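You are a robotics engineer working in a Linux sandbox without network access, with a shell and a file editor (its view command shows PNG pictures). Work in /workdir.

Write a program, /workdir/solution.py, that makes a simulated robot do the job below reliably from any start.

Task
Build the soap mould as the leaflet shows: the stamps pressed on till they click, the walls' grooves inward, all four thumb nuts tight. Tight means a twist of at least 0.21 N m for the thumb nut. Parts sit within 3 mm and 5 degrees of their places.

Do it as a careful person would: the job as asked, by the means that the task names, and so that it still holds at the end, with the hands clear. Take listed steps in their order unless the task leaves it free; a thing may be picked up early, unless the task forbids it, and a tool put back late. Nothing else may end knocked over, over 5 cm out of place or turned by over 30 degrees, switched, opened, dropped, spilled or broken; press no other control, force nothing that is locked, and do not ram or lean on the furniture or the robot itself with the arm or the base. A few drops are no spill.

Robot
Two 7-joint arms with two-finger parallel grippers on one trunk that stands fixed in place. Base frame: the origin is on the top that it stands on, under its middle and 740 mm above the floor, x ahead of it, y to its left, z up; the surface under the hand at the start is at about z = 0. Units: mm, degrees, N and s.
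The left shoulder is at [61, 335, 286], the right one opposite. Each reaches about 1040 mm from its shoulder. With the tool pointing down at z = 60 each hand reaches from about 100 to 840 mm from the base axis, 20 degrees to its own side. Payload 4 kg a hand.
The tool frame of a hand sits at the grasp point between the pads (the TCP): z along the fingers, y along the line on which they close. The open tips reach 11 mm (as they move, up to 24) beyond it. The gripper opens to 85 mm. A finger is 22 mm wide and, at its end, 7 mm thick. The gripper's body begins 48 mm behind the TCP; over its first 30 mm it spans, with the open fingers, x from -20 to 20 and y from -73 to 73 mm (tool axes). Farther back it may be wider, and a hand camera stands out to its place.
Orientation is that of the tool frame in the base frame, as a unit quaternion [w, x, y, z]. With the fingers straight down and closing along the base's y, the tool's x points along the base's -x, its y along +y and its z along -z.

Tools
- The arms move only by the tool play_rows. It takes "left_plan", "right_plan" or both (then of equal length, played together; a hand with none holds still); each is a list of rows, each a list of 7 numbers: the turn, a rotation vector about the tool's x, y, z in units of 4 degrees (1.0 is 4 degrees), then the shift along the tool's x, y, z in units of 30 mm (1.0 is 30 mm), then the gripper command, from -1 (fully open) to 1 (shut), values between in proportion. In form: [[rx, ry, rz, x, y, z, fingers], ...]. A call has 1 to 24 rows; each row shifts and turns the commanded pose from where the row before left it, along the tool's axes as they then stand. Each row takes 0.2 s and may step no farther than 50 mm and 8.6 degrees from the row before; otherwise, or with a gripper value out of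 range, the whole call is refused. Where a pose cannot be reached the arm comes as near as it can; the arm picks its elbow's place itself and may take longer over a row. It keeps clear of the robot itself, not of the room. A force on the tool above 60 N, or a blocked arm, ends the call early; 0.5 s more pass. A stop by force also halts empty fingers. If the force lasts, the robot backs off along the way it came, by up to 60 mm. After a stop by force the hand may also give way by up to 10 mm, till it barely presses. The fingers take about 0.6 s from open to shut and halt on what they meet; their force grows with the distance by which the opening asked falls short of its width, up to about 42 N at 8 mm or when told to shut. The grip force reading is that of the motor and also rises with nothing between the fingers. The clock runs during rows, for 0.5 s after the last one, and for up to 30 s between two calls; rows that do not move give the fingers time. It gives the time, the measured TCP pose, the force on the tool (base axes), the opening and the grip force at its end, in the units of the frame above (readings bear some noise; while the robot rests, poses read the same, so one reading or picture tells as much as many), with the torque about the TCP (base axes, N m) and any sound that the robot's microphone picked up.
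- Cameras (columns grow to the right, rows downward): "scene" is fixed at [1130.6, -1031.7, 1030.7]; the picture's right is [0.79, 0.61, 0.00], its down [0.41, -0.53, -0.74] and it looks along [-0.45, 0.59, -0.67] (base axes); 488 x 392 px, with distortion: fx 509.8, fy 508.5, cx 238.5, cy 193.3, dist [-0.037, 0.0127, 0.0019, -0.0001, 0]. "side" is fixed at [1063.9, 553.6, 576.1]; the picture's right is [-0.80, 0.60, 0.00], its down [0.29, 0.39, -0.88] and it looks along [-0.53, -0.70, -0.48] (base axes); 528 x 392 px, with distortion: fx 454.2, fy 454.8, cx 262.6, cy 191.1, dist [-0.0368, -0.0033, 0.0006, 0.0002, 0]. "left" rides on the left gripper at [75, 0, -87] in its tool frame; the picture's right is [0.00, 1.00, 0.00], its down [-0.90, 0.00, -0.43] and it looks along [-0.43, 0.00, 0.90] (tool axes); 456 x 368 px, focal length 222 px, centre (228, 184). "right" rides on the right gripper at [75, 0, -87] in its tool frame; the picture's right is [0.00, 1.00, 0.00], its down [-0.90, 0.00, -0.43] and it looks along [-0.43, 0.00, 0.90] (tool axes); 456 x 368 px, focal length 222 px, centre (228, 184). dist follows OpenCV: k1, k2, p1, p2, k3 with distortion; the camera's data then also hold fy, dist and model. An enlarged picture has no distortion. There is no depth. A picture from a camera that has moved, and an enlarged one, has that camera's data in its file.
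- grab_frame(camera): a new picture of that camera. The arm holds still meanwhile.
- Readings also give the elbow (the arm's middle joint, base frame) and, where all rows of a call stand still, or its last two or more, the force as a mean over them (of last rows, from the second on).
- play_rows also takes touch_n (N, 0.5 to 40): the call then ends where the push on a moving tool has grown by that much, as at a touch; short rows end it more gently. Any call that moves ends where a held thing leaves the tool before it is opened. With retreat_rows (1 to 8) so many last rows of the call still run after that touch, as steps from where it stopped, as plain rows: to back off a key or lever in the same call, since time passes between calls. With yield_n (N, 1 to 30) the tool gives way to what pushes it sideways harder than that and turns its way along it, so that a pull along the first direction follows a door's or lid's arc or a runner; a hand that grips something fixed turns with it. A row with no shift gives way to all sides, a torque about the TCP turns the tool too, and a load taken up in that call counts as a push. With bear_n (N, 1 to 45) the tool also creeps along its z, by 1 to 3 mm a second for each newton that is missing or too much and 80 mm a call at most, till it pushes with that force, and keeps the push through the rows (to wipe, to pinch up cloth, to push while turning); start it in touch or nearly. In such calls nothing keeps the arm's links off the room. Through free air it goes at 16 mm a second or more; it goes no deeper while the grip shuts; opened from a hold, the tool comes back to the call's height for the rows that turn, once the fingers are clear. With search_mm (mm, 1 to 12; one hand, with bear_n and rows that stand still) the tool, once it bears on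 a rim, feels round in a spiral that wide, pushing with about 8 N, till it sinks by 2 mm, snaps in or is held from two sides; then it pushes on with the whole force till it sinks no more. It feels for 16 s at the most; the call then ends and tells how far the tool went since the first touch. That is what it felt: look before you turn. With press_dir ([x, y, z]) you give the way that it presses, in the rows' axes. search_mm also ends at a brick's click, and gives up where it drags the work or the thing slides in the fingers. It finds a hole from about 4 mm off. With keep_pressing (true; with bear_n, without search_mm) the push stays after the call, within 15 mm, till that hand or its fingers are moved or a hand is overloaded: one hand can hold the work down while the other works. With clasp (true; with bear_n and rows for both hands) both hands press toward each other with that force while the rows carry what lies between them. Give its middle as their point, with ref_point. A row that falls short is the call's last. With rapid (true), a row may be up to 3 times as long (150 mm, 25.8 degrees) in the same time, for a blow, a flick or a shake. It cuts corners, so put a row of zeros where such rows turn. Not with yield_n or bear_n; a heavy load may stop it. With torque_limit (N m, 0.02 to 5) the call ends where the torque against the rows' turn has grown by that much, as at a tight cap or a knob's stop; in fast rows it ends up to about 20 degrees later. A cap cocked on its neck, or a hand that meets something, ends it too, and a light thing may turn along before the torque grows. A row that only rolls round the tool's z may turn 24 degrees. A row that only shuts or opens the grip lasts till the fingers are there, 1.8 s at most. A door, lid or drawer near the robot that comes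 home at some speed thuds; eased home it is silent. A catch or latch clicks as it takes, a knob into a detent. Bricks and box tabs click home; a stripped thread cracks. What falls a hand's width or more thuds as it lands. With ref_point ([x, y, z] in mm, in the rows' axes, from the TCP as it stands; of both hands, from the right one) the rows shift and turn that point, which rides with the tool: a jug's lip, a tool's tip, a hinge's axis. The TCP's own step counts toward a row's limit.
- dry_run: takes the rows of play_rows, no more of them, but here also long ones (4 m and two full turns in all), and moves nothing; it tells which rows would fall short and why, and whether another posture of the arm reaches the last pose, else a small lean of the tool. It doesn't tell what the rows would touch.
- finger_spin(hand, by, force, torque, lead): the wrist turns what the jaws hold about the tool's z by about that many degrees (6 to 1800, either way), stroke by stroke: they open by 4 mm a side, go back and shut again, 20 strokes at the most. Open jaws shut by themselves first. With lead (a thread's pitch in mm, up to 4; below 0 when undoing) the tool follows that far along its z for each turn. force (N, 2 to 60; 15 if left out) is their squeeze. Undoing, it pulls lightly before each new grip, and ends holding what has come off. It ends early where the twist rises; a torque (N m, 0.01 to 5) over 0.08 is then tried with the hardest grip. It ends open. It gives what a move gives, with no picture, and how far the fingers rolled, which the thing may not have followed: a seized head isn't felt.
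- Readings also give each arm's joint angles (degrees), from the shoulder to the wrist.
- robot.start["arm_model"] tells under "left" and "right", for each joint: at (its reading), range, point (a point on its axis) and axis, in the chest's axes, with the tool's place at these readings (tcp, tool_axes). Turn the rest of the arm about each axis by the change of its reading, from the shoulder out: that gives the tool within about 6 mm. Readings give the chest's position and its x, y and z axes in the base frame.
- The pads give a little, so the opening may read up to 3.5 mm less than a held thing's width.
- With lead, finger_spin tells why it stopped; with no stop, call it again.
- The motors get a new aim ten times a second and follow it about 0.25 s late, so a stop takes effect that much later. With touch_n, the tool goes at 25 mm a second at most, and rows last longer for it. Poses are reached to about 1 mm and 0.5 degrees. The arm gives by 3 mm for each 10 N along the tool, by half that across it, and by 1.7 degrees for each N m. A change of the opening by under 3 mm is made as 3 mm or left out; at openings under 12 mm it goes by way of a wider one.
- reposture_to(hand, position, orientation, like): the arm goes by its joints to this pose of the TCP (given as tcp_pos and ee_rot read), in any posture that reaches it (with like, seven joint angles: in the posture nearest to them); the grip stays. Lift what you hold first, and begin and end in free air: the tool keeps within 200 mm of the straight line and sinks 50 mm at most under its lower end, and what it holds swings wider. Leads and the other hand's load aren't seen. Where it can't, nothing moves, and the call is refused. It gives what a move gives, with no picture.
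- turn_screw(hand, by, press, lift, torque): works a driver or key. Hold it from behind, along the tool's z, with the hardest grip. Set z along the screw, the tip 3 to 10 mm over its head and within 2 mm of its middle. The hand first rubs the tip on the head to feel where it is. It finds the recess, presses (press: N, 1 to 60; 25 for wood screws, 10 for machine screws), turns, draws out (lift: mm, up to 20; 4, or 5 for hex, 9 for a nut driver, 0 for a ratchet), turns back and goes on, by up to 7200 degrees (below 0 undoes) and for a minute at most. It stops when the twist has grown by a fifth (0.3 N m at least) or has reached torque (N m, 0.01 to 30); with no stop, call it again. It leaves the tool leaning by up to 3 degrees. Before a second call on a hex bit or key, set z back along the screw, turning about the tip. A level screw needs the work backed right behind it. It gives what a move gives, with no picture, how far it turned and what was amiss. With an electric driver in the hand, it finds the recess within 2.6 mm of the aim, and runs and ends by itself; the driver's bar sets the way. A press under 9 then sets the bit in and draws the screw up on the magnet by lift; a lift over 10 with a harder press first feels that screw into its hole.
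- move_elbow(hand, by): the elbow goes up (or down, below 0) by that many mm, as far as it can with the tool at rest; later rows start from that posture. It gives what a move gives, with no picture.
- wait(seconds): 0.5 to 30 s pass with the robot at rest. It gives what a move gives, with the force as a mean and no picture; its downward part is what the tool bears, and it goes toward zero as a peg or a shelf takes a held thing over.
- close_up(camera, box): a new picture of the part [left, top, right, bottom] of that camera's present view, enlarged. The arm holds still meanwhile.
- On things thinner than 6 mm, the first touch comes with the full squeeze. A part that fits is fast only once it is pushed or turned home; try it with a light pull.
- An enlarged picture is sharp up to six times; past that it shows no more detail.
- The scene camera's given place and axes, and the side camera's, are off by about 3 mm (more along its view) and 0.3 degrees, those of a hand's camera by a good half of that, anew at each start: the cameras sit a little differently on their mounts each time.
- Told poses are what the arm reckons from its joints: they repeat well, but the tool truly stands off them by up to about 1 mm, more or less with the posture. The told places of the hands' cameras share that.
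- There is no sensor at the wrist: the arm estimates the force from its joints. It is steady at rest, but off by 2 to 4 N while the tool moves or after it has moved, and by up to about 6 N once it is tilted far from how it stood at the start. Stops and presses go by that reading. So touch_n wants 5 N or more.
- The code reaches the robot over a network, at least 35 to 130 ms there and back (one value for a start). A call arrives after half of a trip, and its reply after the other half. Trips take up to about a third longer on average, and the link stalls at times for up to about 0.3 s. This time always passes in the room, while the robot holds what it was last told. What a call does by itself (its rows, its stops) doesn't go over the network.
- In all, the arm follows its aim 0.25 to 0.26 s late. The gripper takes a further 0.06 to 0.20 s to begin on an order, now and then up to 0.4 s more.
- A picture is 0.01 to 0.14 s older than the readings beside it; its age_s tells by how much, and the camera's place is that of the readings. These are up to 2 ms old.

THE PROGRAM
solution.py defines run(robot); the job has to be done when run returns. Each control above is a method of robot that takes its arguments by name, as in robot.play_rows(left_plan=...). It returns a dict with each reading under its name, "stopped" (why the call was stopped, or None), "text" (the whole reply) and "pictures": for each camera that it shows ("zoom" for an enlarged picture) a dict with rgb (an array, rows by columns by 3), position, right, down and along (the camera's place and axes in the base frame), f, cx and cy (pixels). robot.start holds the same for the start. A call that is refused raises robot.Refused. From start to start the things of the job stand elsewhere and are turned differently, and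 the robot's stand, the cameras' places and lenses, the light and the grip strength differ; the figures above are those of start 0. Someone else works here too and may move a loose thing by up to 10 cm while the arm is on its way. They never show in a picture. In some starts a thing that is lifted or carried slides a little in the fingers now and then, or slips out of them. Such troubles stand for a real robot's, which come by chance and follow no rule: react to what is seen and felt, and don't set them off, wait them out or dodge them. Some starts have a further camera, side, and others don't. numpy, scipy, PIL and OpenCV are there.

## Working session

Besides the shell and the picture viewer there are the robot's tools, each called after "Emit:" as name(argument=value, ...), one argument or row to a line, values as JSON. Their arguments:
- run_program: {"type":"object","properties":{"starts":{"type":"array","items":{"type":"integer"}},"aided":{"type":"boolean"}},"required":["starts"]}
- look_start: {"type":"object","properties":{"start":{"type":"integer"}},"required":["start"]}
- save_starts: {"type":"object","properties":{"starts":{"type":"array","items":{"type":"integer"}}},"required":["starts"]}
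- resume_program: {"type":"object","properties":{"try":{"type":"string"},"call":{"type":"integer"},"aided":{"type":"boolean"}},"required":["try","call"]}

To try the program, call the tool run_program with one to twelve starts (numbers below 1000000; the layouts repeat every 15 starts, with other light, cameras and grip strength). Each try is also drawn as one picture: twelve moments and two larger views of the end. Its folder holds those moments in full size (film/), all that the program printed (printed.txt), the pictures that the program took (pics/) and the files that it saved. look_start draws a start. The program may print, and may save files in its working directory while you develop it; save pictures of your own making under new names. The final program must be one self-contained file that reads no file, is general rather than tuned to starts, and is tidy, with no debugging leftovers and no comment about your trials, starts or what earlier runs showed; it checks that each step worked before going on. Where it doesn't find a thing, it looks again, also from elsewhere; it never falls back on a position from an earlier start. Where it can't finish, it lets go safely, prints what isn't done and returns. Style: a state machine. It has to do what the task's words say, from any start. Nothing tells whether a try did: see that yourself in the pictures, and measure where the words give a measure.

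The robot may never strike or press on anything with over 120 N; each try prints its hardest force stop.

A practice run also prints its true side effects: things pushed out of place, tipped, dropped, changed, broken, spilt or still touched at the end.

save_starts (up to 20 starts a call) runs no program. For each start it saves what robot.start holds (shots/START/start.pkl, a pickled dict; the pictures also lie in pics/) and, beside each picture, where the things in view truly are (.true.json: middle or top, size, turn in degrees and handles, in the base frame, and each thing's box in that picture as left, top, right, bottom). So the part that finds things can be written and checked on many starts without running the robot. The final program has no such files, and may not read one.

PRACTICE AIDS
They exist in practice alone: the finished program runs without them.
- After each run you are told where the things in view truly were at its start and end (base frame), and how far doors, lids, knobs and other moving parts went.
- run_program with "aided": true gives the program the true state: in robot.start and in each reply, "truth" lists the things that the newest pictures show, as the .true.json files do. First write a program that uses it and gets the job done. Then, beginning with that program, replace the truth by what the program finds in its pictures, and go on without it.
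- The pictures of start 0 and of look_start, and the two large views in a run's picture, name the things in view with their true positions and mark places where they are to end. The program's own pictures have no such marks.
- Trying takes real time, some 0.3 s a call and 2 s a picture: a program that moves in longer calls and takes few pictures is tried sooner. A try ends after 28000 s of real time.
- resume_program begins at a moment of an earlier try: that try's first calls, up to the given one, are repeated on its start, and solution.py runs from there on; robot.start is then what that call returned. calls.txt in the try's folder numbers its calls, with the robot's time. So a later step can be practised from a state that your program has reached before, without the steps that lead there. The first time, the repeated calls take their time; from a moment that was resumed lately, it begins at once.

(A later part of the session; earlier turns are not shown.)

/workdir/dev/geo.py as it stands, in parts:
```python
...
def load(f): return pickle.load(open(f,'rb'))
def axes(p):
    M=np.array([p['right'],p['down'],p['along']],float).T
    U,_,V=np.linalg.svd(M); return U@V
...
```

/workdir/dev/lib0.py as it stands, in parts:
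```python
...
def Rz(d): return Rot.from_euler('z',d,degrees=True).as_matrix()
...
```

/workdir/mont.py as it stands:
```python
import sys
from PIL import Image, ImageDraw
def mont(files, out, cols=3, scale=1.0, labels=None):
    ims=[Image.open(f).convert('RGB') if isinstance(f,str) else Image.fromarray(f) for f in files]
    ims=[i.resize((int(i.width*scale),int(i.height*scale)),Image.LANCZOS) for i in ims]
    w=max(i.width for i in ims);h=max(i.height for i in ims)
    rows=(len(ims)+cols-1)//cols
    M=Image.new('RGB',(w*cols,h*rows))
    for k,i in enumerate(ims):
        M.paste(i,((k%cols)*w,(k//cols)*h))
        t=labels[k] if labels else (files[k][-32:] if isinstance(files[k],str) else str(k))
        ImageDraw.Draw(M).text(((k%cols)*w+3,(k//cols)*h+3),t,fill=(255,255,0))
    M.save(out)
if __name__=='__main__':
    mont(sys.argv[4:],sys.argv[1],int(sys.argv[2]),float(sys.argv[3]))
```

View /workdir/v/a.png

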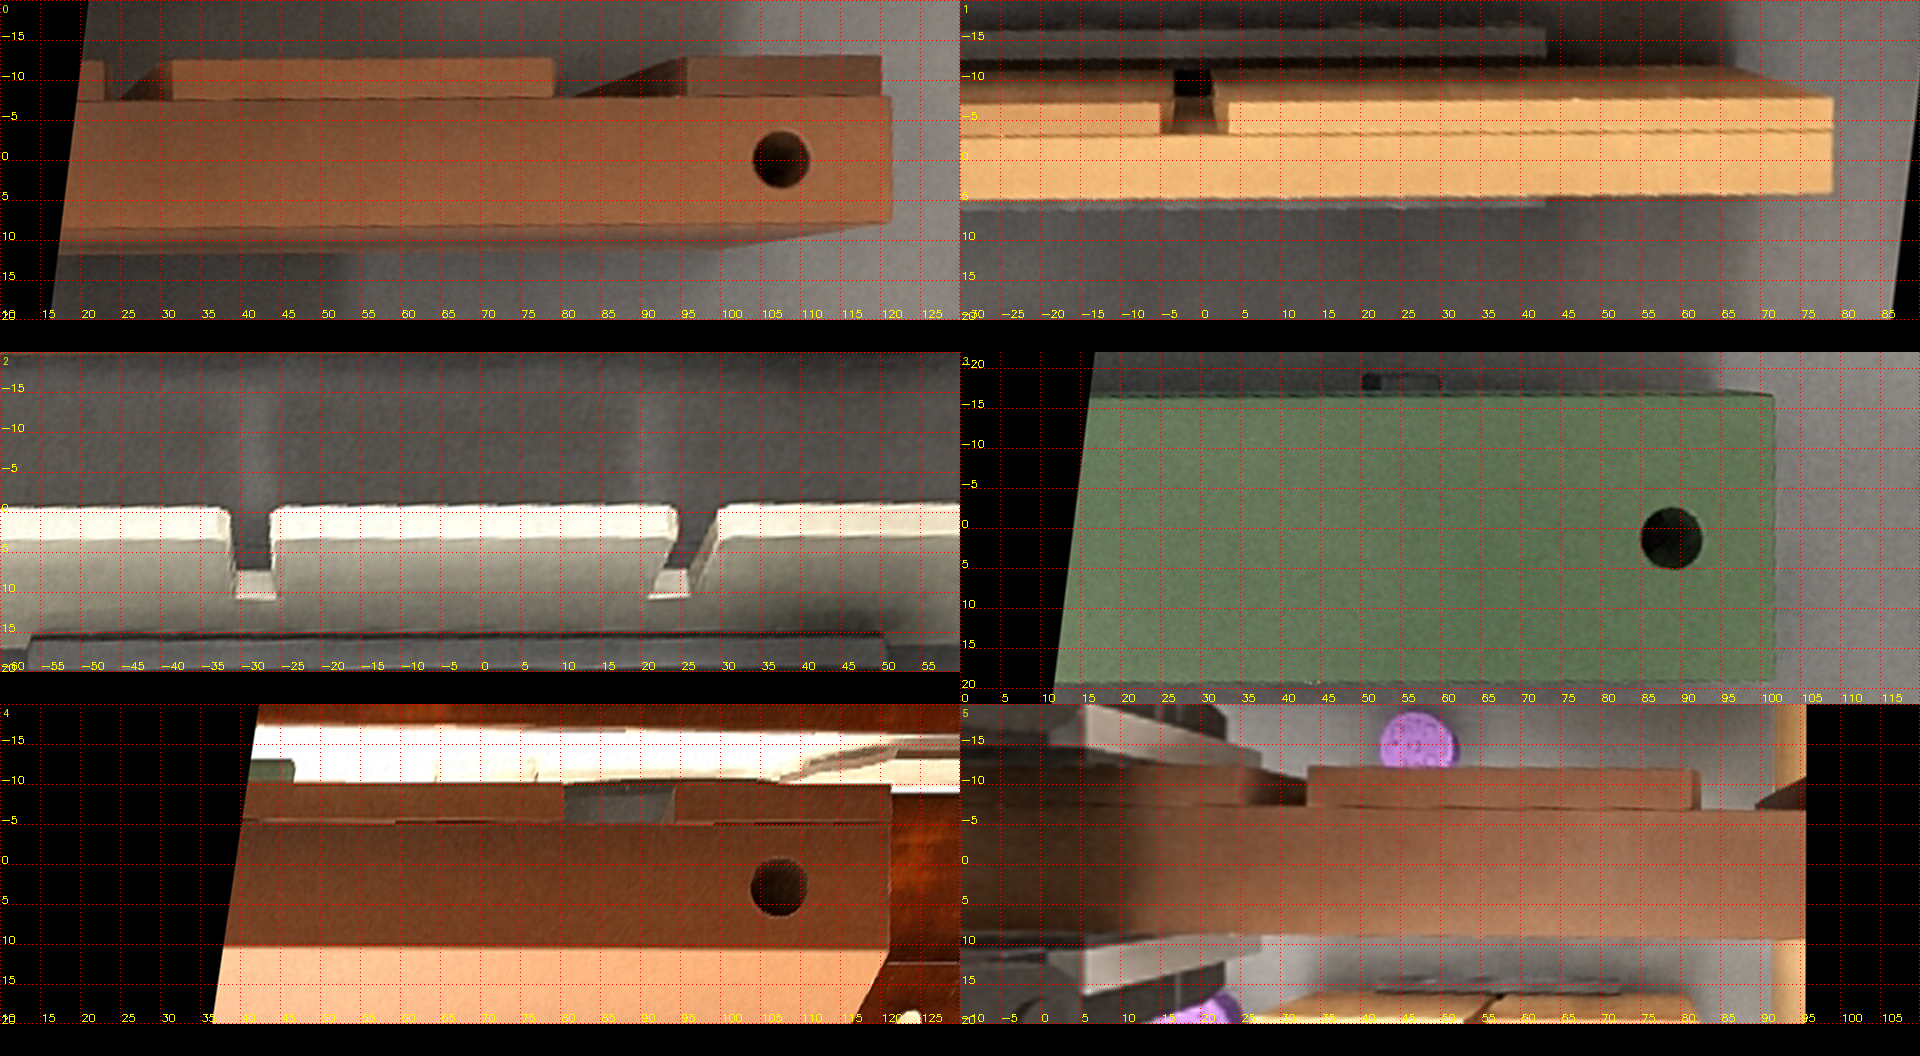

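```bash
cd /workdir
python3 - <<'E'
exec(open('/workdir/dev/geo.py').read())
import json
for s in (0,8,9):
    st=load(f'shots/{s}/start.pkl'); print(s,st['arm_model']['left']['point'][0],st['arm_model']['right']['point'][0],{c:(p['f'],p.get('dist') is not None,p['rgb'].shape) for c,p in st['pictures'].items()})
print(set((load(f'shots/{s}/start.pkl')['pictures']['left']['f'],load(f'shots/{s}/start.pkl')['pictures']['right']['cx']) for s in range(15)))
ims=[]
for s in (8,9,14,2):
    st=load(f'shots/{s}/start.pkl')
    b=[t for t in json.load(open(f'shots/{s}/pics/000_scene.true.json'))['things'] if 'base' in t['name']][0]
    c=np.array(b['centre'])*[1,1,0];K=Rz(b['yaw']-90)
    for cam in('scene','side'):
        p=st['pictures'][cam]; im=cv2.resize(p['rgb'],None,fx=1,fy=1)
        def poly(P,col):
            q=(np.array(P,float)@K.T+c-p['position'])@axes(p); xy=q[:,:2]/q[:,2:]; r2=(xy**2).sum(1,keepdims=True); xy=xy*(1+p['dist'][0]*r2+p['dist'][1]*r2**2)
            cv2.polylines(im,[np.round(xy*[p['f'],p['fy']]+[p['cx'],p['cy']]).astype(np.int32)],True,col,1)
        poly([[-165,-180,5],[-165,180,5],[-305,180,250],[-305,-180,250]],(0,0,255))
        poly([[-115,-395,14],[-115,395,14],[235,395,14],[235,-395,14]],(0,255,255))
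        ims.append(im)
mont(ims,'v/a.png',4)
E
```

```text
0 [60.0, 330.0, -128.3] [60.0, -330.0, -128.3] {'scene': (509.8, True, (392, 488, 3)), 'right': (222.5, False, (368, 456, 3)), 'left': (222.5, False, (368, 456, 3)), 'side': (454.2, True, (392, 528, 3))}
8 [60.0, 330.0, -128.3] [60.0, -330.0, -128.3] {'scene': (456.1, True, (392, 488, 3)), 'right': (222.5, False, (368, 456, 3)), 'left': (222.5, False, (368, 456, 3)), 'side': (440.6, True, (392, 528, 3))}
9 [60.0, 330.0, -128.3] [60.0, -330.0, -128.3] {'scene': (373.9, True, (392, 488, 3)), 'right': (222.5, False, (368, 456, 3)), 'left': (222.5, False, (368, 456, 3)), 'side': (442.2, True, (392, 528, 3))}
{(222.5, 228.0)}
```

View /workdir/v/a.png

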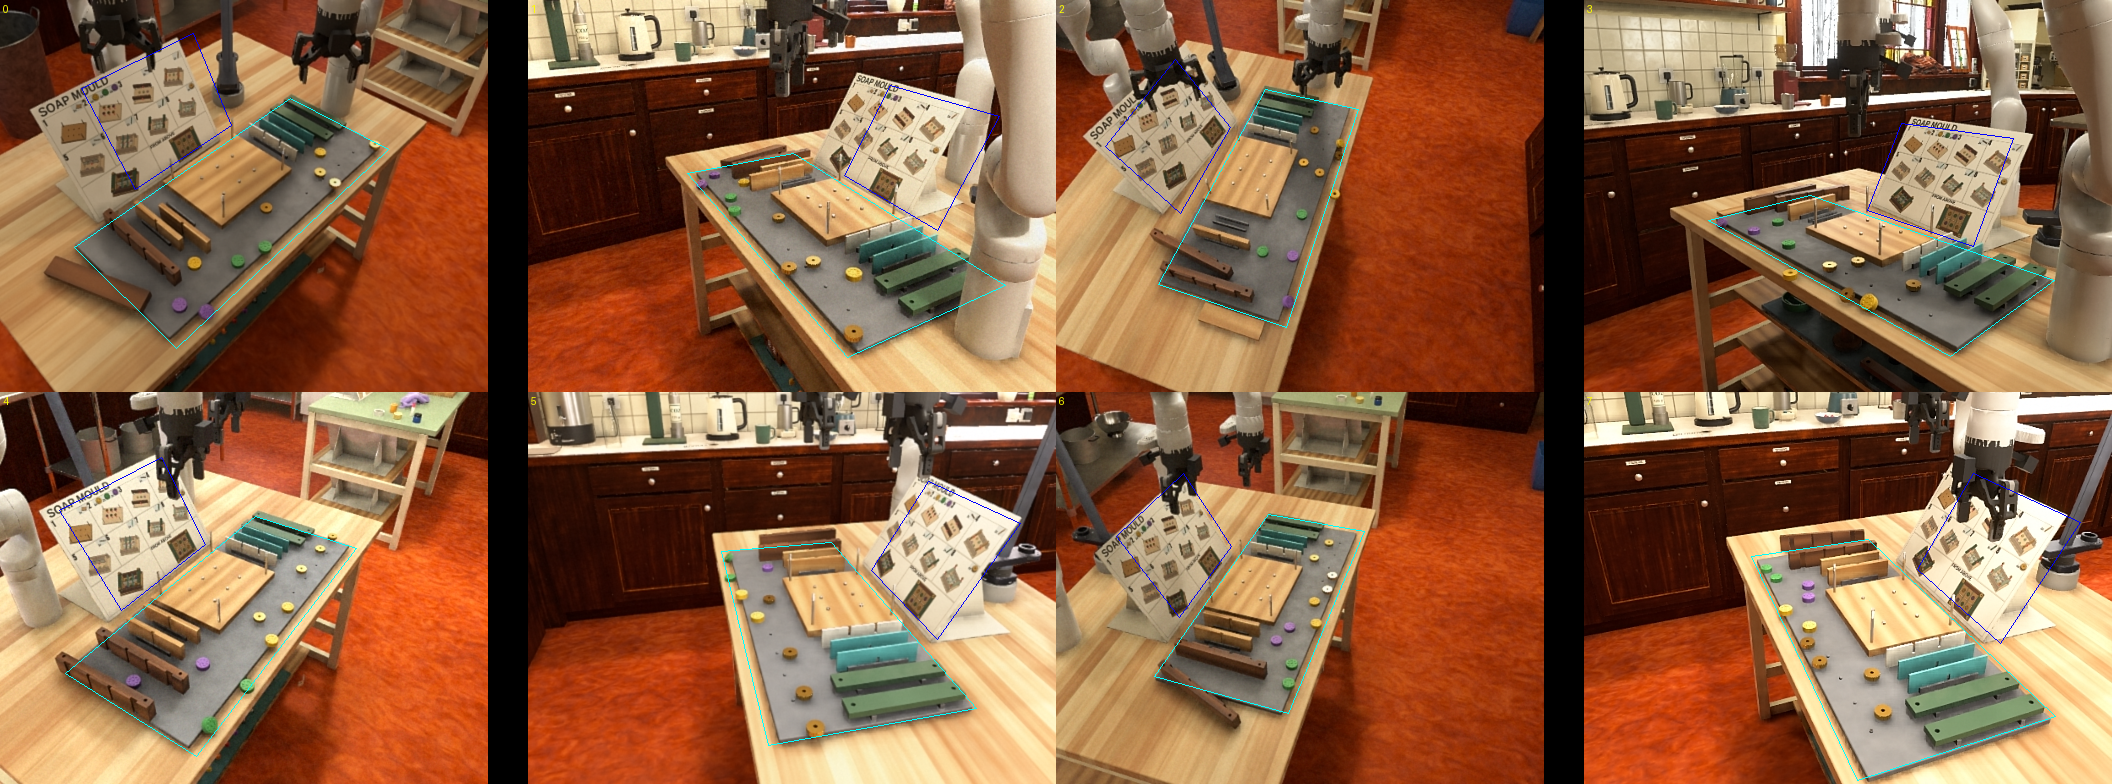

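```bash
mkdir -p /workdir/src; cd /workdir
cat > src/00_head.py <<'E'
"""Builds the soap mould of the leaflet with two arms and their hand cameras.

Units are mm, degrees and N. A pose is a 4 x 4 matrix. The kit frame lies on the table under
the middle of the mould's base, x pointing away from the leaflet and y along the base.
"""
import itertools
import math

import cv2
import numpy as np
from scipy import ndimage
from scipy.spatial.transform import Rotation

E
cat > src/10_geometry.py <<'E'

# ---------------------------------------------------------------- geometry

X, Y, Z = np.eye(3)
DOWN = np.diag([-1.0, 1.0, -1.0])


def unit(v):
    v = np.asarray(v, float)
    return v / np.maximum(np.linalg.norm(v, axis=-1, keepdims=True), 1e-9)


def turn(vector):
    """Rotation matrix of a rotation vector in degrees."""
    return Rotation.from_rotvec(vector, degrees=True).as_matrix()


def turn_of(rotation):
    return Rotation.from_matrix(rotation).as_rotvec(degrees=True)


def angle_between(a, b):
    return math.degrees(math.acos(np.clip(unit(a) @ unit(b), -1, 1)))


def swing(a, b):
    """The least rotation vector that takes direction a to direction b."""
    axis = np.cross(a, b)
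    if np.linalg.norm(axis) < 1e-6:
        axis = np.cross(a, X if abs(unit(a)[0]) < 0.9 else Y)
    return unit(axis) * angle_between(a, b)


def wrap(degrees):
    return (degrees + 180.0) % 360.0 - 180.0


def pose(position=(0, 0, 0), rotation=None):
    result = np.eye(4)
    result[:3, 3] = position
    if rotation is not None:
        result[:3, :3] = rotation
    return result


def spun(vector):
    return pose(rotation=turn(vector))


def inverse(frame):
    return pose(-frame[:3, :3].T @ frame[:3, 3], frame[:3, :3].T)


def apply(frame, points):
    return np.asarray(points, float) @ frame[:3, :3].T + frame[:3, 3]


def shifted(frame, by):
    return pose(frame[:3, 3] + by, frame[:3, :3])


def nudged(frame, step):
    """The frame moved by step: a shift and a rotation vector, both in its own axes."""
    return frame @ pose(step[:3], turn(step[3:]))


def step_between(a, b):
    relative = inverse(a) @ b
    return np.r_[relative[:3, 3], turn_of(relative[:3, :3])]


def heading(direction):
    return math.degrees(math.atan2(direction[1], direction[0]))


def tool_rotation(yaw, lean=(0, 0, 0)):
    return turn(lean) @ turn(Z * yaw) @ DOWN


def yaw_and_lean(rotation):
    lean = swing(-Z, rotation[:, 2])
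    return heading(-(turn(lean).T @ rotation)[:, 0]), lean

E
cat > src/20_arm.py <<'E'

# ---------------------------------------------------------------- arms

UPPER_ARM, FOREARM, WRIST_TO_TCP = 420.9, 314.5, 309.5
SWIVELS = (20, 5, 35, -10, 50)
FULL_OPENING = 85.0


class Setback(Exception):
    """A step did not work; the state machine decides what comes next."""


def signed_angle(a, b, axis):
    return np.degrees(np.arctan2((np.cross(a, b) * axis).sum(-1), (a * b).sum(-1)))


class Arm:
    """Kinematics of one arm, taken as a ball shoulder, a hinge elbow and a ball wrist."""

    def __init__(self, name, start):
        self.side = 1.0 if name == "left" else -1.0
        points = np.array(start["arm_model"][name]["point"])
        self.shoulder = np.array(start["chest position"]) + [*points[0, :2], points[1, 2]]

    def _elbow_axes(self, wrist):
        reach = unit(wrist - self.shoulder)
        up = unit(Z - reach * reach[..., 2:])
        return reach, up, self.side * np.cross(up, reach)

    def swivel_of(self, tool, elbow):
        _, up, out = self._elbow_axes(tool[:3, 3] - WRIST_TO_TCP * tool[:3, 2])
        return math.degrees(math.atan2((elbow - self.shoulder) @ out, (elbow - self.shoulder) @ up))

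    def solve(self, tools, swivel):
        """Joint angles, elbows, wrists and slack (degrees to the nearest limit, joint 7 apart)."""
        along = tools[..., :3, 2]
        wrist = tools[..., :3, 3] - WRIST_TO_TCP * along
        span = np.linalg.norm(wrist - self.shoulder, axis=-1)
        reach, up, out = self._elbow_axes(wrist)
        cosine = np.clip((UPPER_ARM ** 2 + span ** 2 - FOREARM ** 2) / (2 * UPPER_ARM * span), -1, 0.99999)[..., None]
        angle = np.radians(np.asarray(swivel, float))[..., None]
        upper = cosine * reach + np.sqrt(1 - cosine ** 2) * (np.cos(angle) * up + np.sin(angle) * out)
        elbow = self.shoulder + UPPER_ARM * upper
        fore = unit(wrist - elbow)
        hinge2 = unit(np.cross(Z, upper))
        hinge4 = unit(np.cross(upper, fore))
        hinge6 = unit(np.cross(fore, along))
        joints = np.stack([
            -self.side * np.degrees(np.arctan2(upper[..., 1], upper[..., 0])),
            signed_angle(Z, upper, hinge2),
            self.side * signed_angle(hinge2, hinge4, upper),
            signed_angle(upper, fore, hinge4),
            self.side * signed_angle(hinge4, hinge6, fore),
            signed_angle(fore, along, hinge6),
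            self.side * signed_angle(hinge6, -tools[..., :3, 1], along)], -1)
        slack = np.min([(UPPER_ARM + FOREARM - 6 - span) * 0.6, 144 - joints[..., 3], 117 - joints[..., 5],
                        150 - np.abs(joints[..., 4])], axis=0)
        return joints, elbow, wrist, slack

    def ease(self, tools):
        """How comfortably each pose is reached: degrees of slack, below 0 if out of reach."""
        best = []
        for swivel in SWIVELS:
            joints, _, _, slack = self.solve(tools, swivel)
            best.append(np.minimum(slack, (160 - np.abs(joints[..., 6])) * 0.7) - 0.25 * abs(swivel - SWIVELS[0]))
        return np.max(best, axis=0)


def glide(start, goal, yaw_change=None, step=45.0, turn_step=8.0):
    """Poses along a straight way from start to goal, the turn split into yaw and lean."""
    yaw, lean = yaw_and_lean(start[:3, :3])
    goal_yaw, goal_lean = yaw_and_lean(goal[:3, :3])
    if yaw_change is None:
        yaw_change = wrap(goal_yaw - yaw)
    way = goal[:3, 3] - start[:3, 3]
    bend = np.linalg.norm(goal_lean - lean)
    angle = math.hypot(yaw_change, bend) + 0.5 * bend * math.radians(np.linalg.norm(lean + goal_lean) / 2)
    count = max(1, math.ceil(np.linalg.norm(way) / step), math.ceil(angle / turn_step))
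    return [pose(start[:3, 3] + t * way, tool_rotation(yaw + t * yaw_change, lean + t * (goal_lean - lean)))
            for t in np.arange(1, count + 1) / count]


class Link:
    """The robot, with its newest readings."""

    def __init__(self, robot):
        self.robot = robot
        self.readings = dict(robot.start)

    def call(self, control, **arguments):
        reply = getattr(self.robot, control)(**arguments)
        self.readings.update(reply)
        return reply


class Hand:
    """One arm with its gripper and camera."""

    def __init__(self, link, name):
        self.link, self.name = link, name
        self.arm = Arm(name, link.readings)
        self.command = -1.0
        self.camera_fix = np.eye(4)
        self.mount = inverse(self.tool) @ camera_pose(link.readings["pictures"][name])

    def read(self, what):
        return np.array(self.link.readings[f"{self.name}_{what}"], float)

    @property
    def tool(self):
        w, x, y, z = self.read("ee_rot")
        return pose(self.read("tcp_pos"), Rotation.from_quat([x, y, z, w]).as_matrix())

    @property
    def opening(self):
        return float(self.read("opening"))

    @property
    def swivel(self):
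        return self.arm.swivel_of(self.tool, self.read("elbow"))

    def play(self, poses, rest=0, **options):
        """Goes through the poses, counted from where the tool stands, and gives the last reply."""
        rows, before = [], self.tool
        for after in poses:
            step = step_between(before, after)
            rows.append([*(step[3:] / 4).tolist(), *(step[:3] / 30).tolist(), self.command])
            before = after
        rows += [[0.0] * 6 + [self.command]] * rest
        for first in range(0, len(rows), 24):
            reply = self.link.call("play_rows", **{f"{self.name}_plan": rows[first:first + 24]}, **options)
            if reply["stopped"]:
                break
        return reply

    def way_to(self, goal, start=None, roll=None):
        """A straight way to the goal that turns the wrist the way it has room, and its end roll."""
        start = self.tool if start is None else start
        roll = self.read("joint angles")[6] if roll is None else roll
        change = wrap(yaw_and_lean(goal[:3, :3])[0] - yaw_and_lean(start[:3, :3])[0])
        way = glide(start, goal, change)
        swivels = np.linspace(self.swivel, SWIVELS[0], len(way) + 1)
        rolls = np.unwrap(self.arm.solve(np.array([start] + way), swivels)[0][:, 6], period=360)
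        end = roll + rolls[-1] - rolls[0]
        if abs(end) > 185:
            change += self.arm.side * math.copysign(360, end)
            way, end = glide(start, goal, change), end - math.copysign(360, end)
        return way, end

    def miss(self, goal):
        step = step_between(self.tool, goal)
        return np.linalg.norm(step[:3]), np.linalg.norm(step[3:])

    def open_to(self, width):
        self.command = float(np.interp(width, [0, 7.6, 20.9, 42.8, 51.2, 69.0, FULL_OPENING],
                                       [1, 0.8, 0.5, 0, -0.2, -0.6, -1]))
        self.play([], rest=1)

    def picture(self, box):
        reply = self.link.robot.close_up(camera=self.name, box=[float(v) for v in box])
        data = reply["pictures"]["zoom"]
        return Picture(data, camera_pose(data) @ self.camera_fix, self.tool, self.opening)

E
cat > src/30_picture.py <<'E'

# ---------------------------------------------------------------- pictures

def camera_pose(data):
    axes = np.array([data["right"], data["down"], data["along"]], float).T
    return pose(data["position"], Rotation.from_matrix(axes).as_matrix())


class Picture:
    """A picture without distortion, with the camera and the hand as they stood."""

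    def __init__(self, data, camera, tool, opening):
        self.rgb = np.asarray(data["rgb"])
        self.focal = float(data["f"])
        self.centre = np.array([data["cx"], data["cy"]], float) - 0.5
        self.camera, self.tool, self.opening = camera, tool, opening
E
cat > build.sh <<'E'
#!/bin/bash
cd /workdir; cat src/[0-9]*.py "$@" > solution.py; python3 -m py_compile solution.py
E
chmod +x build.sh
cat > dev/env.py <<'E'
import glob,pickle,sys,json,time
sys.path.insert(0,'/workdir')
from mont import mont
for _f in sorted(glob.glob('/workdir/src/[0-9]*.py')): exec(compile(open(_f).read(),_f,'exec'))
np.set_printoptions(precision=2, suppress=True, linewidth=200)
def load(f): return pickle.load(open(f,'rb'))
E
cat > dev/e5.py <<'E'
import pickle
np.set_printoptions(precision=2, suppress=True, linewidth=200)
def run(robot):
    link=Link(robot); H={n:Hand(link,n) for n in('left','right')}
    base=[t for t in robot.start['truth'] if 'base' in t['name']][0]
    kit=pose(np.array(base['centre'])*[1,1,0],turn(Z*(base['yaw']-90)))
    out=dict(truth=robot.start['truth'],pics=[],start={k:v for k,v in robot.start.items() if k!='pictures'},mount={n:h.mount for n,h in H.items()},moves=[])
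    def go(h,T):
        way,end=h.way_to(T); h.play(way)
        m=h.miss(T); out['moves'].append((h.name,T,h.tool,h.read('joint angles'),h.swivel,end))
        if m[0]>3 or m[1]>2: print('MISS',h.name,T[:3,3],m,h.read('joint angles'),end)
    def pic(h,box,tag):
        d=robot.close_up(camera=h.name,box=box)['pictures']['zoom']
        out['pics'].append(dict(data=d,tool=h.tool,opening=h.opening,hand=h.name,tag=tag))
    park={n:pose([330,h.arm.side*620,350],tool_rotation(h.arm.side*130)) for n,h in H.items()}
    for h in H.values():
        go(h,pose([*h.tool[:2,3],400],DOWN)); go(h,pose([390,h.arm.side*170,400],DOWN)); pic(h,[0,0,456,368],'first')
    go(H['left'],park['left'])
    for n,ys in(('right',(0,-160,-320,-480)),('left',(40,200,360))):
        h=H[n]
        for i,y in enumerate(ys):
            for x in ((-20,170) if i%2==0 else (170,-20)):
                tgt=apply(kit,[x,y,14]); out_dir=unit((tgt-h.arm.shoulder)*[1,1,0])
                c=[];cost=[]
                for yaw in range(0,360,15):
                    for lean in(0,10,20,30,-10,-20):
                        R=tool_rotation(yaw,np.cross(out_dir,Z)*lean)
                        aim=h.mount[:3,3]+380*np.array([-.17,0,.985])
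                        T=pose(tgt-R@aim,R); c.append(T)
                        cost.append(abs(lean)+.1*abs(wrap(yaw-heading(kit[:3,0])-(180 if x>0 else h.arm.side*90))))
                e=h.arm.ease(np.array(c)); k=np.argmin(np.array(cost)+5*np.maximum(0,10-e))
                go(h,c[k]); pic(h,[76,0,380,245],f'{x},{y}')
        for b in([90,205,180,278],[276,205,366,278]): pic(h,b,'finger')
        go(h,park[n])
    pickle.dump(out,open('survey.pkl','wb'))
E
./build.sh dev/e5.py; python3 - <<'E'
exec(open('/workdir/dev/env.py').read())
for s in (0,14):
  st=load(f'/workdir/shots/{s}/start.pkl')
  class R: start=st
  for n in('left','right'):
    h=Hand(Link(R),n); print(h.swivel,h.arm.solve(h.tool,h.swivel)[0],h.read('joint angles'),h.mount[:3,3],turn_of(h.mount[:3,:3]))
E
```

```text
20.676239222451798 [ 11.92  35.02 -31.71  62.28  17.61  87.39 140.32] [ 13.1  35.4 -29.1  61.6  16.4  87.  141.5] [ 76.45   2.55 -87.09] [-19.89 -20.15  88.46]
-30.18767659517033 [  23.91   26.85   60.35   80.13  -23.16   86.15 -144.81] [  26.7   26.    64.    81.6  -23.3   86.6 -143.7] [ 75.2  -0.3 -87.7] [-19.91 -20.1   88.45]
7.550800475821479 [ 13.1   10.59 -30.12  85.56   5.22  85.03 136.54] [ 17.6  11.  -24.5  84.8   4.5  85.  137.7] [ 76.32   1.86 -87.16] [-20.03 -19.94  88.49]
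20.275914289891844 [-22.24  16.35 -59.86  83.55  14.    88.06 143.06] [-18.5  17.1 -55.1  82.2  13.9  87.8 144.1] [ 75.1   -0.18 -87.1 ] [-19.98 -20.03  88.46]
```

Emit:
run_program(
  starts=[0,7,8,9,12,13],
  aided=true,
)

```text
start 0: the program ran to its end; ended at 63 s after 42 calls; force stops 0; side effects: none; picture: runs/008_start0/film.png
truly, at the start (base frame, mm): soap mould base middle [432.0, -137.0, 60.0], turned 81.0 degrees; long mould wall middle [335.0, -512.0, 37.0], turned 6.0 degrees; short mould wall middle [399.0, -367.0, 37.0], turned 171.0 degrees; long mould wall middle [349.0, -408.0, 37.0], turned -7.0 degrees; short mould wall middle [408.0, -312.0, 37.0], turned 171.0 degrees; long divider middle [460.0, 30.0, 35.0], turned 171.0 degrees; cross divider middle [466.0, 70.0, 35.0], turned 171.0 degrees; clamp bar middle [479.0, 159.0, 30.0], turned 171.0 degrees; cross divider middle [472.0, 109.0, 35.0], turned 171.0 degrees; clamp bar middle [489.0, 222.0, 30.0], turned 171.0 degrees; lavender soap stamp middle [502.0, -554.0, 13.0], turned 168.0 degrees; mint soap stamp middle [665.0, -99.0, 15.0], turned -166.0 degrees; honey soap stamp middle [641.0, -267.0, 15.0], turned -93.0 degrees; honey soap stamp middle [591.0, 52.0, 20.0], turned 46.0 degrees; mint soap stamp middle [632.0, -333.0, 14.0], turned -111.0 degrees; lavender soap stamp middle [573.0, -543.0, 20.0], turned 53.0 degrees
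truly, at the end (base frame, mm): soap mould base middle [432.0, -137.0, 60.0], turned 81.0 degrees; long mould wall middle [335.0, -512.0, 37.0], turned 6.0 degrees; short mould wall middle [399.0, -367.0, 37.0], turned 171.0 degrees; long mould wall middle [349.0, -408.0, 37.0], turned -7.0 degrees; short mould wall middle [408.0, -312.0, 37.0], turned 171.0 degrees; long divider middle [460.0, 30.0, 35.0], turned 171.0 degrees; cross divider middle [466.0, 70.0, 35.0], turned 171.0 degrees; clamp bar middle [479.0, 159.0, 30.0], turned 171.0 degrees; cross divider middle [472.0, 109.0, 35.0], turned 171.0 degrees; clamp bar middle [489.0, 222.0, 30.0], turned 171.0 degrees; lavender soap stamp middle [502.0, -554.0, 13.0], turned 168.0 degrees; mint soap stamp middle [665.0, -99.0, 15.0], turned -166.0 degrees; honey soap stamp middle [641.0, -267.0, 15.0], turned -93.0 degrees; honey soap stamp middle [591.0, 52.0, 20.0], turned 46.0 degrees; mint soap stamp middle [632.0, -333.0, 14.0], turned -111.0 degrees; lavender soap stamp middle [573.0, -543.0, 20.0], turned 53.0 degrees

start 7: the program ran to its end; ended at 55 s after 41 calls; force stops 0; side effects: none; picture: runs/008_start7/film.png
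truly, at the start (base frame, mm): soap mould base middle [448.0, -34.0, 60.0], turned 78.0 degrees; long mould wall middle [393.0, -436.0, 35.0], turned -157.0 degrees; short mould wall middle [402.0, -262.0, 37.0], turned 168.0 degrees; long mould wall middle [404.0, -327.0, 37.0], turned 168.0 degrees; short mould wall middle [414.0, -207.0, 37.0], turned 168.0 degrees; long divider middle [484.0, 132.0, 35.0], turned 168.0 degrees; cross divider middle [492.0, 171.0, 35.0], turned 168.0 degrees; clamp bar middle [510.0, 259.0, 30.0], turned 168.0 degrees; cross divider middle [500.0, 210.0, 35.0], turned 168.0 degrees; clamp bar middle [523.0, 322.0, 30.0], turned 168.0 degrees; lavender soap stamp middle [601.0, -396.0, 15.0], turned -163.0 degrees; mint soap stamp middle [599.0, -185.0, 20.0], turned -43.0 degrees; honey soap stamp middle [602.0, 113.0, 20.0], turned -19.0 degrees; honey soap stamp middle [617.0, -130.0, 20.0], turned -110.0 degrees; mint soap stamp middle [649.0, -215.0, 6.0], turned -103.0 degrees; lavender soap stamp middle [676.0, -39.0, 14.0], turned 43.0 degrees
truly, at the end (base frame, mm): soap mould base middle [448.0, -34.0, 60.0], turned 78.0 degrees; long mould wall middle [393.0, -436.0, 35.0], turned -157.0 degrees; short mould wall middle [402.0, -262.0, 37.0], turned 168.0 degrees; long mould wall middle [404.0, -327.0, 37.0], turned 168.0 degrees; short mould wall middle [414.0, -207.0, 37.0], turned 168.0 degrees; long divider middle [484.0, 132.0, 35.0], turned 168.0 degrees; cross divider middle [492.0, 171.0, 35.0], turned 168.0 degrees; clamp bar middle [510.0, 259.0, 30.0], turned 168.0 degrees; cross divider middle [500.0, 210.0, 35.0], turned 168.0 degrees; clamp bar middle [523.0, 322.0, 30.0], turned 168.0 degrees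; lavender soap stamp middle [601.0, -396.0, 15.0], turned -163.0 degrees; mint soap stamp middle [599.0, -185.0, 20.0], turned -43.0 degrees; honey soap stamp middle [602.0, 113.0, 20.0], turned -19.0 degrees; honey soap stamp middle [617.0, -130.0, 20.0], turned -110.0 degrees; mint soap stamp middle [649.0, -215.0, 6.0], turned -103.0 degrees; lavender soap stamp middle [676.0, -39.0, 14.0], turned 43.0 degrees

start 8: the program ran to its end; ended at 53 s after 41 calls; force stops 0; side effects: none; picture: runs/008_start8/film.png
truly, at the start (base frame, mm): soap mould base middle [369.0, -7.0, 60.0], turned 135.0 degrees; long mould wall middle [674.0, -291.0, 20.0], turned 65.0 degrees; short mould wall middle [533.0, -170.0, 37.0], turned -135.0 degrees; long mould wall middle [589.0, -205.0, 37.0], turned -135.0 degrees; short mould wall middle [543.0, -110.0, 37.0], turned -135.0 degrees; long divider middle [250.0, 115.0, 35.0], turned -135.0 degrees; cross divider middle [222.0, 143.0, 35.0], turned -135.0 degrees; clamp bar middle [159.0, 207.0, 30.0], turned -135.0 degrees; cross divider middle [194.0, 172.0, 35.0], turned -135.0 degrees; clamp bar middle [114.0, 253.0, 30.0], turned -135.0 degrees; lavender soap stamp middle [730.0, -113.0, 20.0], turned 135.0 degrees; mint soap stamp middle [627.0, 9.0, 20.0], turned -89.0 degrees; honey soap stamp middle [630.0, -86.0, 20.0], turned 53.0 degrees; honey soap stamp middle [282.0, 245.0, 20.0], turned 171.0 degrees; mint soap stamp middle [591.0, 71.0, 20.0], turned -80.0 degrees; lavender soap stamp middle [743.0, -59.0, 13.0], turned -172.0 degrees
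truly, at the end (base frame, mm): soap mould base middle [369.0, -7.0, 60.0], turned 135.0 degrees; long mould wall middle [674.0, -291.0, 20.0], turned 65.0 degrees; short mould wall middle [533.0, -170.0, 37.0], turned -135.0 degrees; long mould wall middle [589.0, -205.0, 37.0], turned -135.0 degrees; short mould wall middle [543.0, -110.0, 37.0], turned -135.0 degrees; long divider middle [250.0, 115.0, 35.0], turned -135.0 degrees; cross divider middle [222.0, 143.0, 35.0], turned -135.0 degrees; clamp bar middle [159.0, 207.0, 30.0], turned -135.0 degrees; cross divider middle [194.0, 172.0, 35.0], turned -135.0 degrees; clamp bar middle [114.0, 253.0, 30.0], turned -135.0 degrees; lavender soap stamp middle [730.0, -113.0, 20.0], turned 135.0 degrees; mint soap stamp middle [627.0, 9.0, 20.0], turned -89.0 degrees; honey soap stamp middle [630.0, -86.0, 20.0], turned 53.0 degrees; honey soap stamp middle [282.0, 245.0, 20.0], turned 171.0 degrees; mint soap stamp middle [591.0, 71.0, 20.0], turned -80.0 degrees; lavender soap stamp middle [743.0, -59.0, 13.0], turned -172.0 degrees

start 9: the program ran to its end; ended at 52 s after 41 calls; force stops 0; side effects: none; picture: runs/008_start9/film.png
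truly, at the start (base frame, mm): soap mould base middle [413.0, -35.0, 60.0], turned 140.0 degrees; long mould wall middle [700.0, -250.0, 37.0], turned -130.0 degrees; short mould wall middle [594.0, -181.0, 37.0], turned -130.0 degrees; long mould wall middle [609.0, -269.0, 37.0], turned 41.0 degrees; short mould wall middle [807.0, -223.0, 6.0], turned -130.0 degrees; long divider middle [284.0, 75.0, 35.0], turned -130.0 degrees; cross divider middle [253.0, 100.0, 35.0], turned -130.0 degrees; clamp bar middle [183.0, 157.0, 30.0], turned -130.0 degrees; cross divider middle [222.0, 125.0, 35.0], turned -130.0 degrees; clamp bar middle [134.0, 198.0, 30.0], turned -130.0 degrees; lavender soap stamp middle [817.0, -77.0, 14.0], turned 176.0 degrees; mint soap stamp middle [599.0, 50.0, 20.0], turned -122.0 degrees; honey soap stamp middle [563.0, 171.0, 6.0], turned -164.0 degrees; honey soap stamp middle [394.0, 272.0, 15.0], turned -42.0 degrees; mint soap stamp middle [667.0, -91.0, 20.0], turned 123.0 degrees; lavender soap stamp middle [708.0, -22.0, 20.0], turned -125.0 degrees
truly, at the end (base frame, mm): soap mould base middle [413.0, -35.0, 60.0], turned 140.0 degrees; long mould wall middle [700.0, -250.0, 37.0], turned -130.0 degrees; short mould wall middle [594.0, -181.0, 37.0], turned -130.0 degrees; long mould wall middle [609.0, -269.0, 37.0], turned 41.0 degrees; short mould wall middle [807.0, -223.0, 6.0], turned -130.0 degrees; long divider middle [284.0, 75.0, 35.0], turned -130.0 degrees; cross divider middle [253.0, 100.0, 35.0], turned -130.0 degrees; clamp bar middle [183.0, 157.0, 30.0], turned -130.0 degrees; cross divider middle [222.0, 125.0, 35.0], turned -130.0 degrees; clamp bar middle [134.0, 198.0, 30.0], turned -130.0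 degrees; lavender soap stamp middle [817.0, -77.0, 14.0], turned 176.0 degrees; mint soap stamp middle [599.0, 50.0, 20.0], turned -122.0 degrees; honey soap stamp middle [563.0, 171.0, 6.0], turned -164.0 degrees; honey soap stamp middle [394.0, 272.0, 15.0], turned -42.0 degrees; mint soap stamp middle [667.0, -91.0, 20.0], turned 123.0 degrees; lavender soap stamp middle [708.0, -22.0, 20.0], turned -125.0 degrees

start 12: the program ran to its end; ended at 57 s after 41 calls; force stops 0; side effects: none; picture: runs/008_start12/film.png
truly, at the start (base frame, mm): soap mould base middle [469.0, -34.0, 60.0], turned 89.0 degrees; long mould wall middle [477.0, -392.0, 37.0], turned 179.0 degrees; short mould wall middle [693.0, -244.0, 23.0], turned -87.0 degrees; long mould wall middle [468.0, -344.0, 37.0], turned -2.0 degrees; short mould wall middle [466.0, -210.0, 37.0], turned 179.0 degrees; long divider middle [475.0, 136.0, 35.0], turned 179.0 degrees; cross divider middle [476.0, 176.0, 35.0], turned 179.0 degrees; clamp bar middle [478.0, 266.0, 30.0], turned 179.0 degrees; cross divider middle [477.0, 216.0, 35.0], turned 179.0 degrees; clamp bar middle [480.0, 330.0, 30.0], turned 179.0 degrees; lavender soap stamp middle [501.0, -434.0, 14.0], turned -111.0 degrees; mint soap stamp middle [532.0, -270.0, 20.0], turned 154.0 degrees; honey soap stamp middle [694.0, -105.0, 14.0], turned 48.0 degrees; honey soap stamp middle [701.0, 142.0, 13.0], turned 101.0 degrees; mint soap stamp middle [640.0, 26.0, 20.0], turned 108.0 degrees; lavender soap stamp middle [657.0, -391.0, 20.0], turned 74.0 degrees
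truly, at the end (base frame, mm): soap mould base middle [469.0, -34.0, 60.0], turned 89.0 degrees; long mould wall middle [477.0, -392.0, 37.0], turned 179.0 degrees; short mould wall middle [693.0, -244.0, 23.0], turned -87.0 degrees; long mould wall middle [468.0, -344.0, 37.0], turned -2.0 degrees; short mould wall middle [466.0, -210.0, 37.0], turned 179.0 degrees; long divider middle [475.0, 136.0, 35.0], turned 179.0 degrees; cross divider middle [476.0, 176.0, 35.0], turned 179.0 degrees; clamp bar middle [478.0, 266.0, 30.0], turned 179.0 degrees; cross divider middle [477.0, 216.0, 35.0], turned 179.0 degrees; clamp bar middle [480.0, 330.0, 30.0], turned 179.0 degrees; lavender soap stamp middle [501.0, -434.0, 14.0], turned -111.0 degrees; mint soap stamp middle [532.0, -270.0, 20.0], turned 154.0 degrees; honey soap stamp middle [694.0, -105.0, 14.0], turned 48.0 degrees; honey soap stamp middle [701.0, 142.0, 13.0], turned 101.0 degrees; mint soap stamp middle [640.0, 26.0, 20.0], turned 108.0 degrees; lavender soap stamp middle [657.0, -391.0, 20.0], turned 74.0 degrees

start 13: the program ran to its end; ended at 55 s after 41 calls; force stops 0; side effects: none; picture: runs/008_start13/film.png
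truly, at the start (base frame, mm): soap mould base middle [472.0, 55.0, 60.0], turned 84.0 degrees; long mould wall middle [470.0, -389.0, 11.0], turned 173.0 degrees; short mould wall middle [452.0, -176.0, 37.0], turned 174.0 degrees; long mould wall middle [460.0, -241.0, 37.0], turned 174.0 degrees; short mould wall middle [457.0, -121.0, 37.0], turned 174.0 degrees; long divider middle [491.0, 224.0, 35.0], turned 174.0 degrees; cross divider middle [495.0, 263.0, 35.0], turned 174.0 degrees; clamp bar middle [504.0, 353.0, 30.0], turned 174.0 degrees; cross divider middle [499.0, 303.0, 35.0], turned 174.0 degrees; clamp bar middle [510.0, 417.0, 30.0], turned 174.0 degrees; lavender soap stamp middle [680.0, -232.0, 6.0], turned -111.0 degrees; mint soap stamp middle [633.0, -63.0, 20.0], turned -43.0 degrees; honey soap stamp middle [667.0, -337.0, 6.0], turned 110.0 degrees; honey soap stamp middle [744.0, 228.0, 6.0], turned -109.0 degrees; mint soap stamp middle [572.0, -211.0, 20.0], turned 68.0 degrees; lavender soap stamp middle [608.0, -151.0, 20.0], turned -101.0 degrees
truly, at the end (base frame, mm): soap mould base middle [472.0, 55.0, 60.0], turned 84.0 degrees; long mould wall middle [470.0, -389.0, 11.0], turned 173.0 degrees; short mould wall middle [452.0, -176.0, 37.0], turned 174.0 degrees; long mould wall middle [460.0, -241.0, 37.0], turned 174.0 degrees; short mould wall middle [457.0, -121.0, 37.0], turned 174.0 degrees; long divider middle [491.0, 224.0, 35.0], turned 174.0 degrees; cross divider middle [495.0, 263.0, 35.0], turned 174.0 degrees; clamp bar middle [504.0, 353.0, 30.0], turned 174.0 degrees; cross divider middle [499.0, 303.0, 35.0], turned 174.0 degrees; clamp bar middle [510.0, 417.0, 30.0], turned 174.0 degrees; lavender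 soap stamp middle [680.0, -232.0, 6.0], turned -111.0 degrees; mint soap stamp middle [633.0, -63.0, 20.0], turned -43.0 degrees; honey soap stamp middle [667.0, -337.0, 6.0], turned 110.0 degrees; honey soap stamp middle [744.0, 228.0, 6.0], turned -109.0 degrees; mint soap stamp middle [572.0, -211.0, 20.0], turned 68.0 degrees; lavender soap stamp middle [608.0, -151.0, 20.0], turned -101.0 degrees
```

```bash
cd /workdir; cat runs/008*/printed.txt | cut -c1-200; python3 - <<'E'
exec(open('/workdir/dev/env.py').read())
d=load('runs/008_start9/survey.pkl')
for m in d['moves']: print(m[0],m[1][:3,3],m[3],round(m[4]),round(m[5]))
mont([p['data']['rgb'] for p in d['pics']],'v/a.png',5,.8,[p['tag'] for p in d['pics']])
E
```

```text
left [428.6 166.1 400. ] [ -7.7  16.8 -44.7  74.4  11.7  93.2 144.8] 18 143
left [390. 170. 400.] [-10.6  11.  -45.5  80.8   7.9  91.5 145.7] 13 141
right [ 422.  -182.6  400. ] [ -8.8  14.1 -41.4  76.8   9.3  92.4 148.8] 15 145
right [ 390. -170.  400.] [ -8.4  10.4 -42.4  80.7   7.1  91.5 146.8] 11 141
left [330. 620. 350.] [-49.5  11.6  -2.5  85.6   0.1  82.6  97. ] 2 83
right [408.1 -57.5 300.4] [ 14.6  22.8 -34.5  83.6  12.9  77.9  85.2] 17 83
right [515.1   87.27 300.4 ] [ 39.   47.2 -10.9  36.5   7.9  96.8  -0.8] 12 -4
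right [594.24 -39.51 294.29] [ 22.6  35.6 -11.8  60.5   7.5  74.5  12.1] 10 6
right [ 530.67 -160.35  300.4 ] [  1.1  30.3 -32.6  71.8  16.   82.1 102.6] 20 103
right [ 653.23 -263.19  300.4 ] [ -3.7  44.9 -29.1  44.6  20.2  93.9 119. ] 25 121
right [ 712.87 -133.12  294.45] [ 13.3  49.6 -11.7  34.1   9.4  87.3  25. ] 13 23
right [ 786.29 -234.83  280.32] [  3.2  48.8 -12.   40.7   9.7  71.3  33.9] 13 31
right [ 725.98 -364.01  297.48] [-11.6  47.6 -27.3  40.3  21.5  85.2 129.2] 25 131
right [ 330. -620.  350.] [-55.6  11.9 -10.4  85.5   2.   82.7  95.3] 4 83
left [362.75 -14.82 301.3 ] [ 21.4  26.8 -42.7  79.9  17.6  80.2 -19. ] 23 -17
left [481.84 114.19 301.3 ] [ 14.7  24.5 -19.5  77.9   8.1  78.8 -78.8] 11 -85
left [359.27 217.04 301.3 ] [  3.7   3.6 -17.7 104.2   1.2  72.5 -67. ] 3 -83
left [240.19  88.03 301.3 ] [ 19.4   1.7 -34.3 106.3   0.9  72.5  -9. ] 2 -26
left [117.62 190.87 301.3 ] [ 18.1 -26.7 -25.7 123.7 -11.3  80.4   5.3] -28 -41
left [236.71 319.88 301.3 ] [-16.1 -17.7 -12.4 121.2  -3.9  76.3 -39.6] -7 -67
left [330. 620. 350.] [-30.7  11.5  20.8  85.9  -4.1  83.4 101.6] -4 83
```

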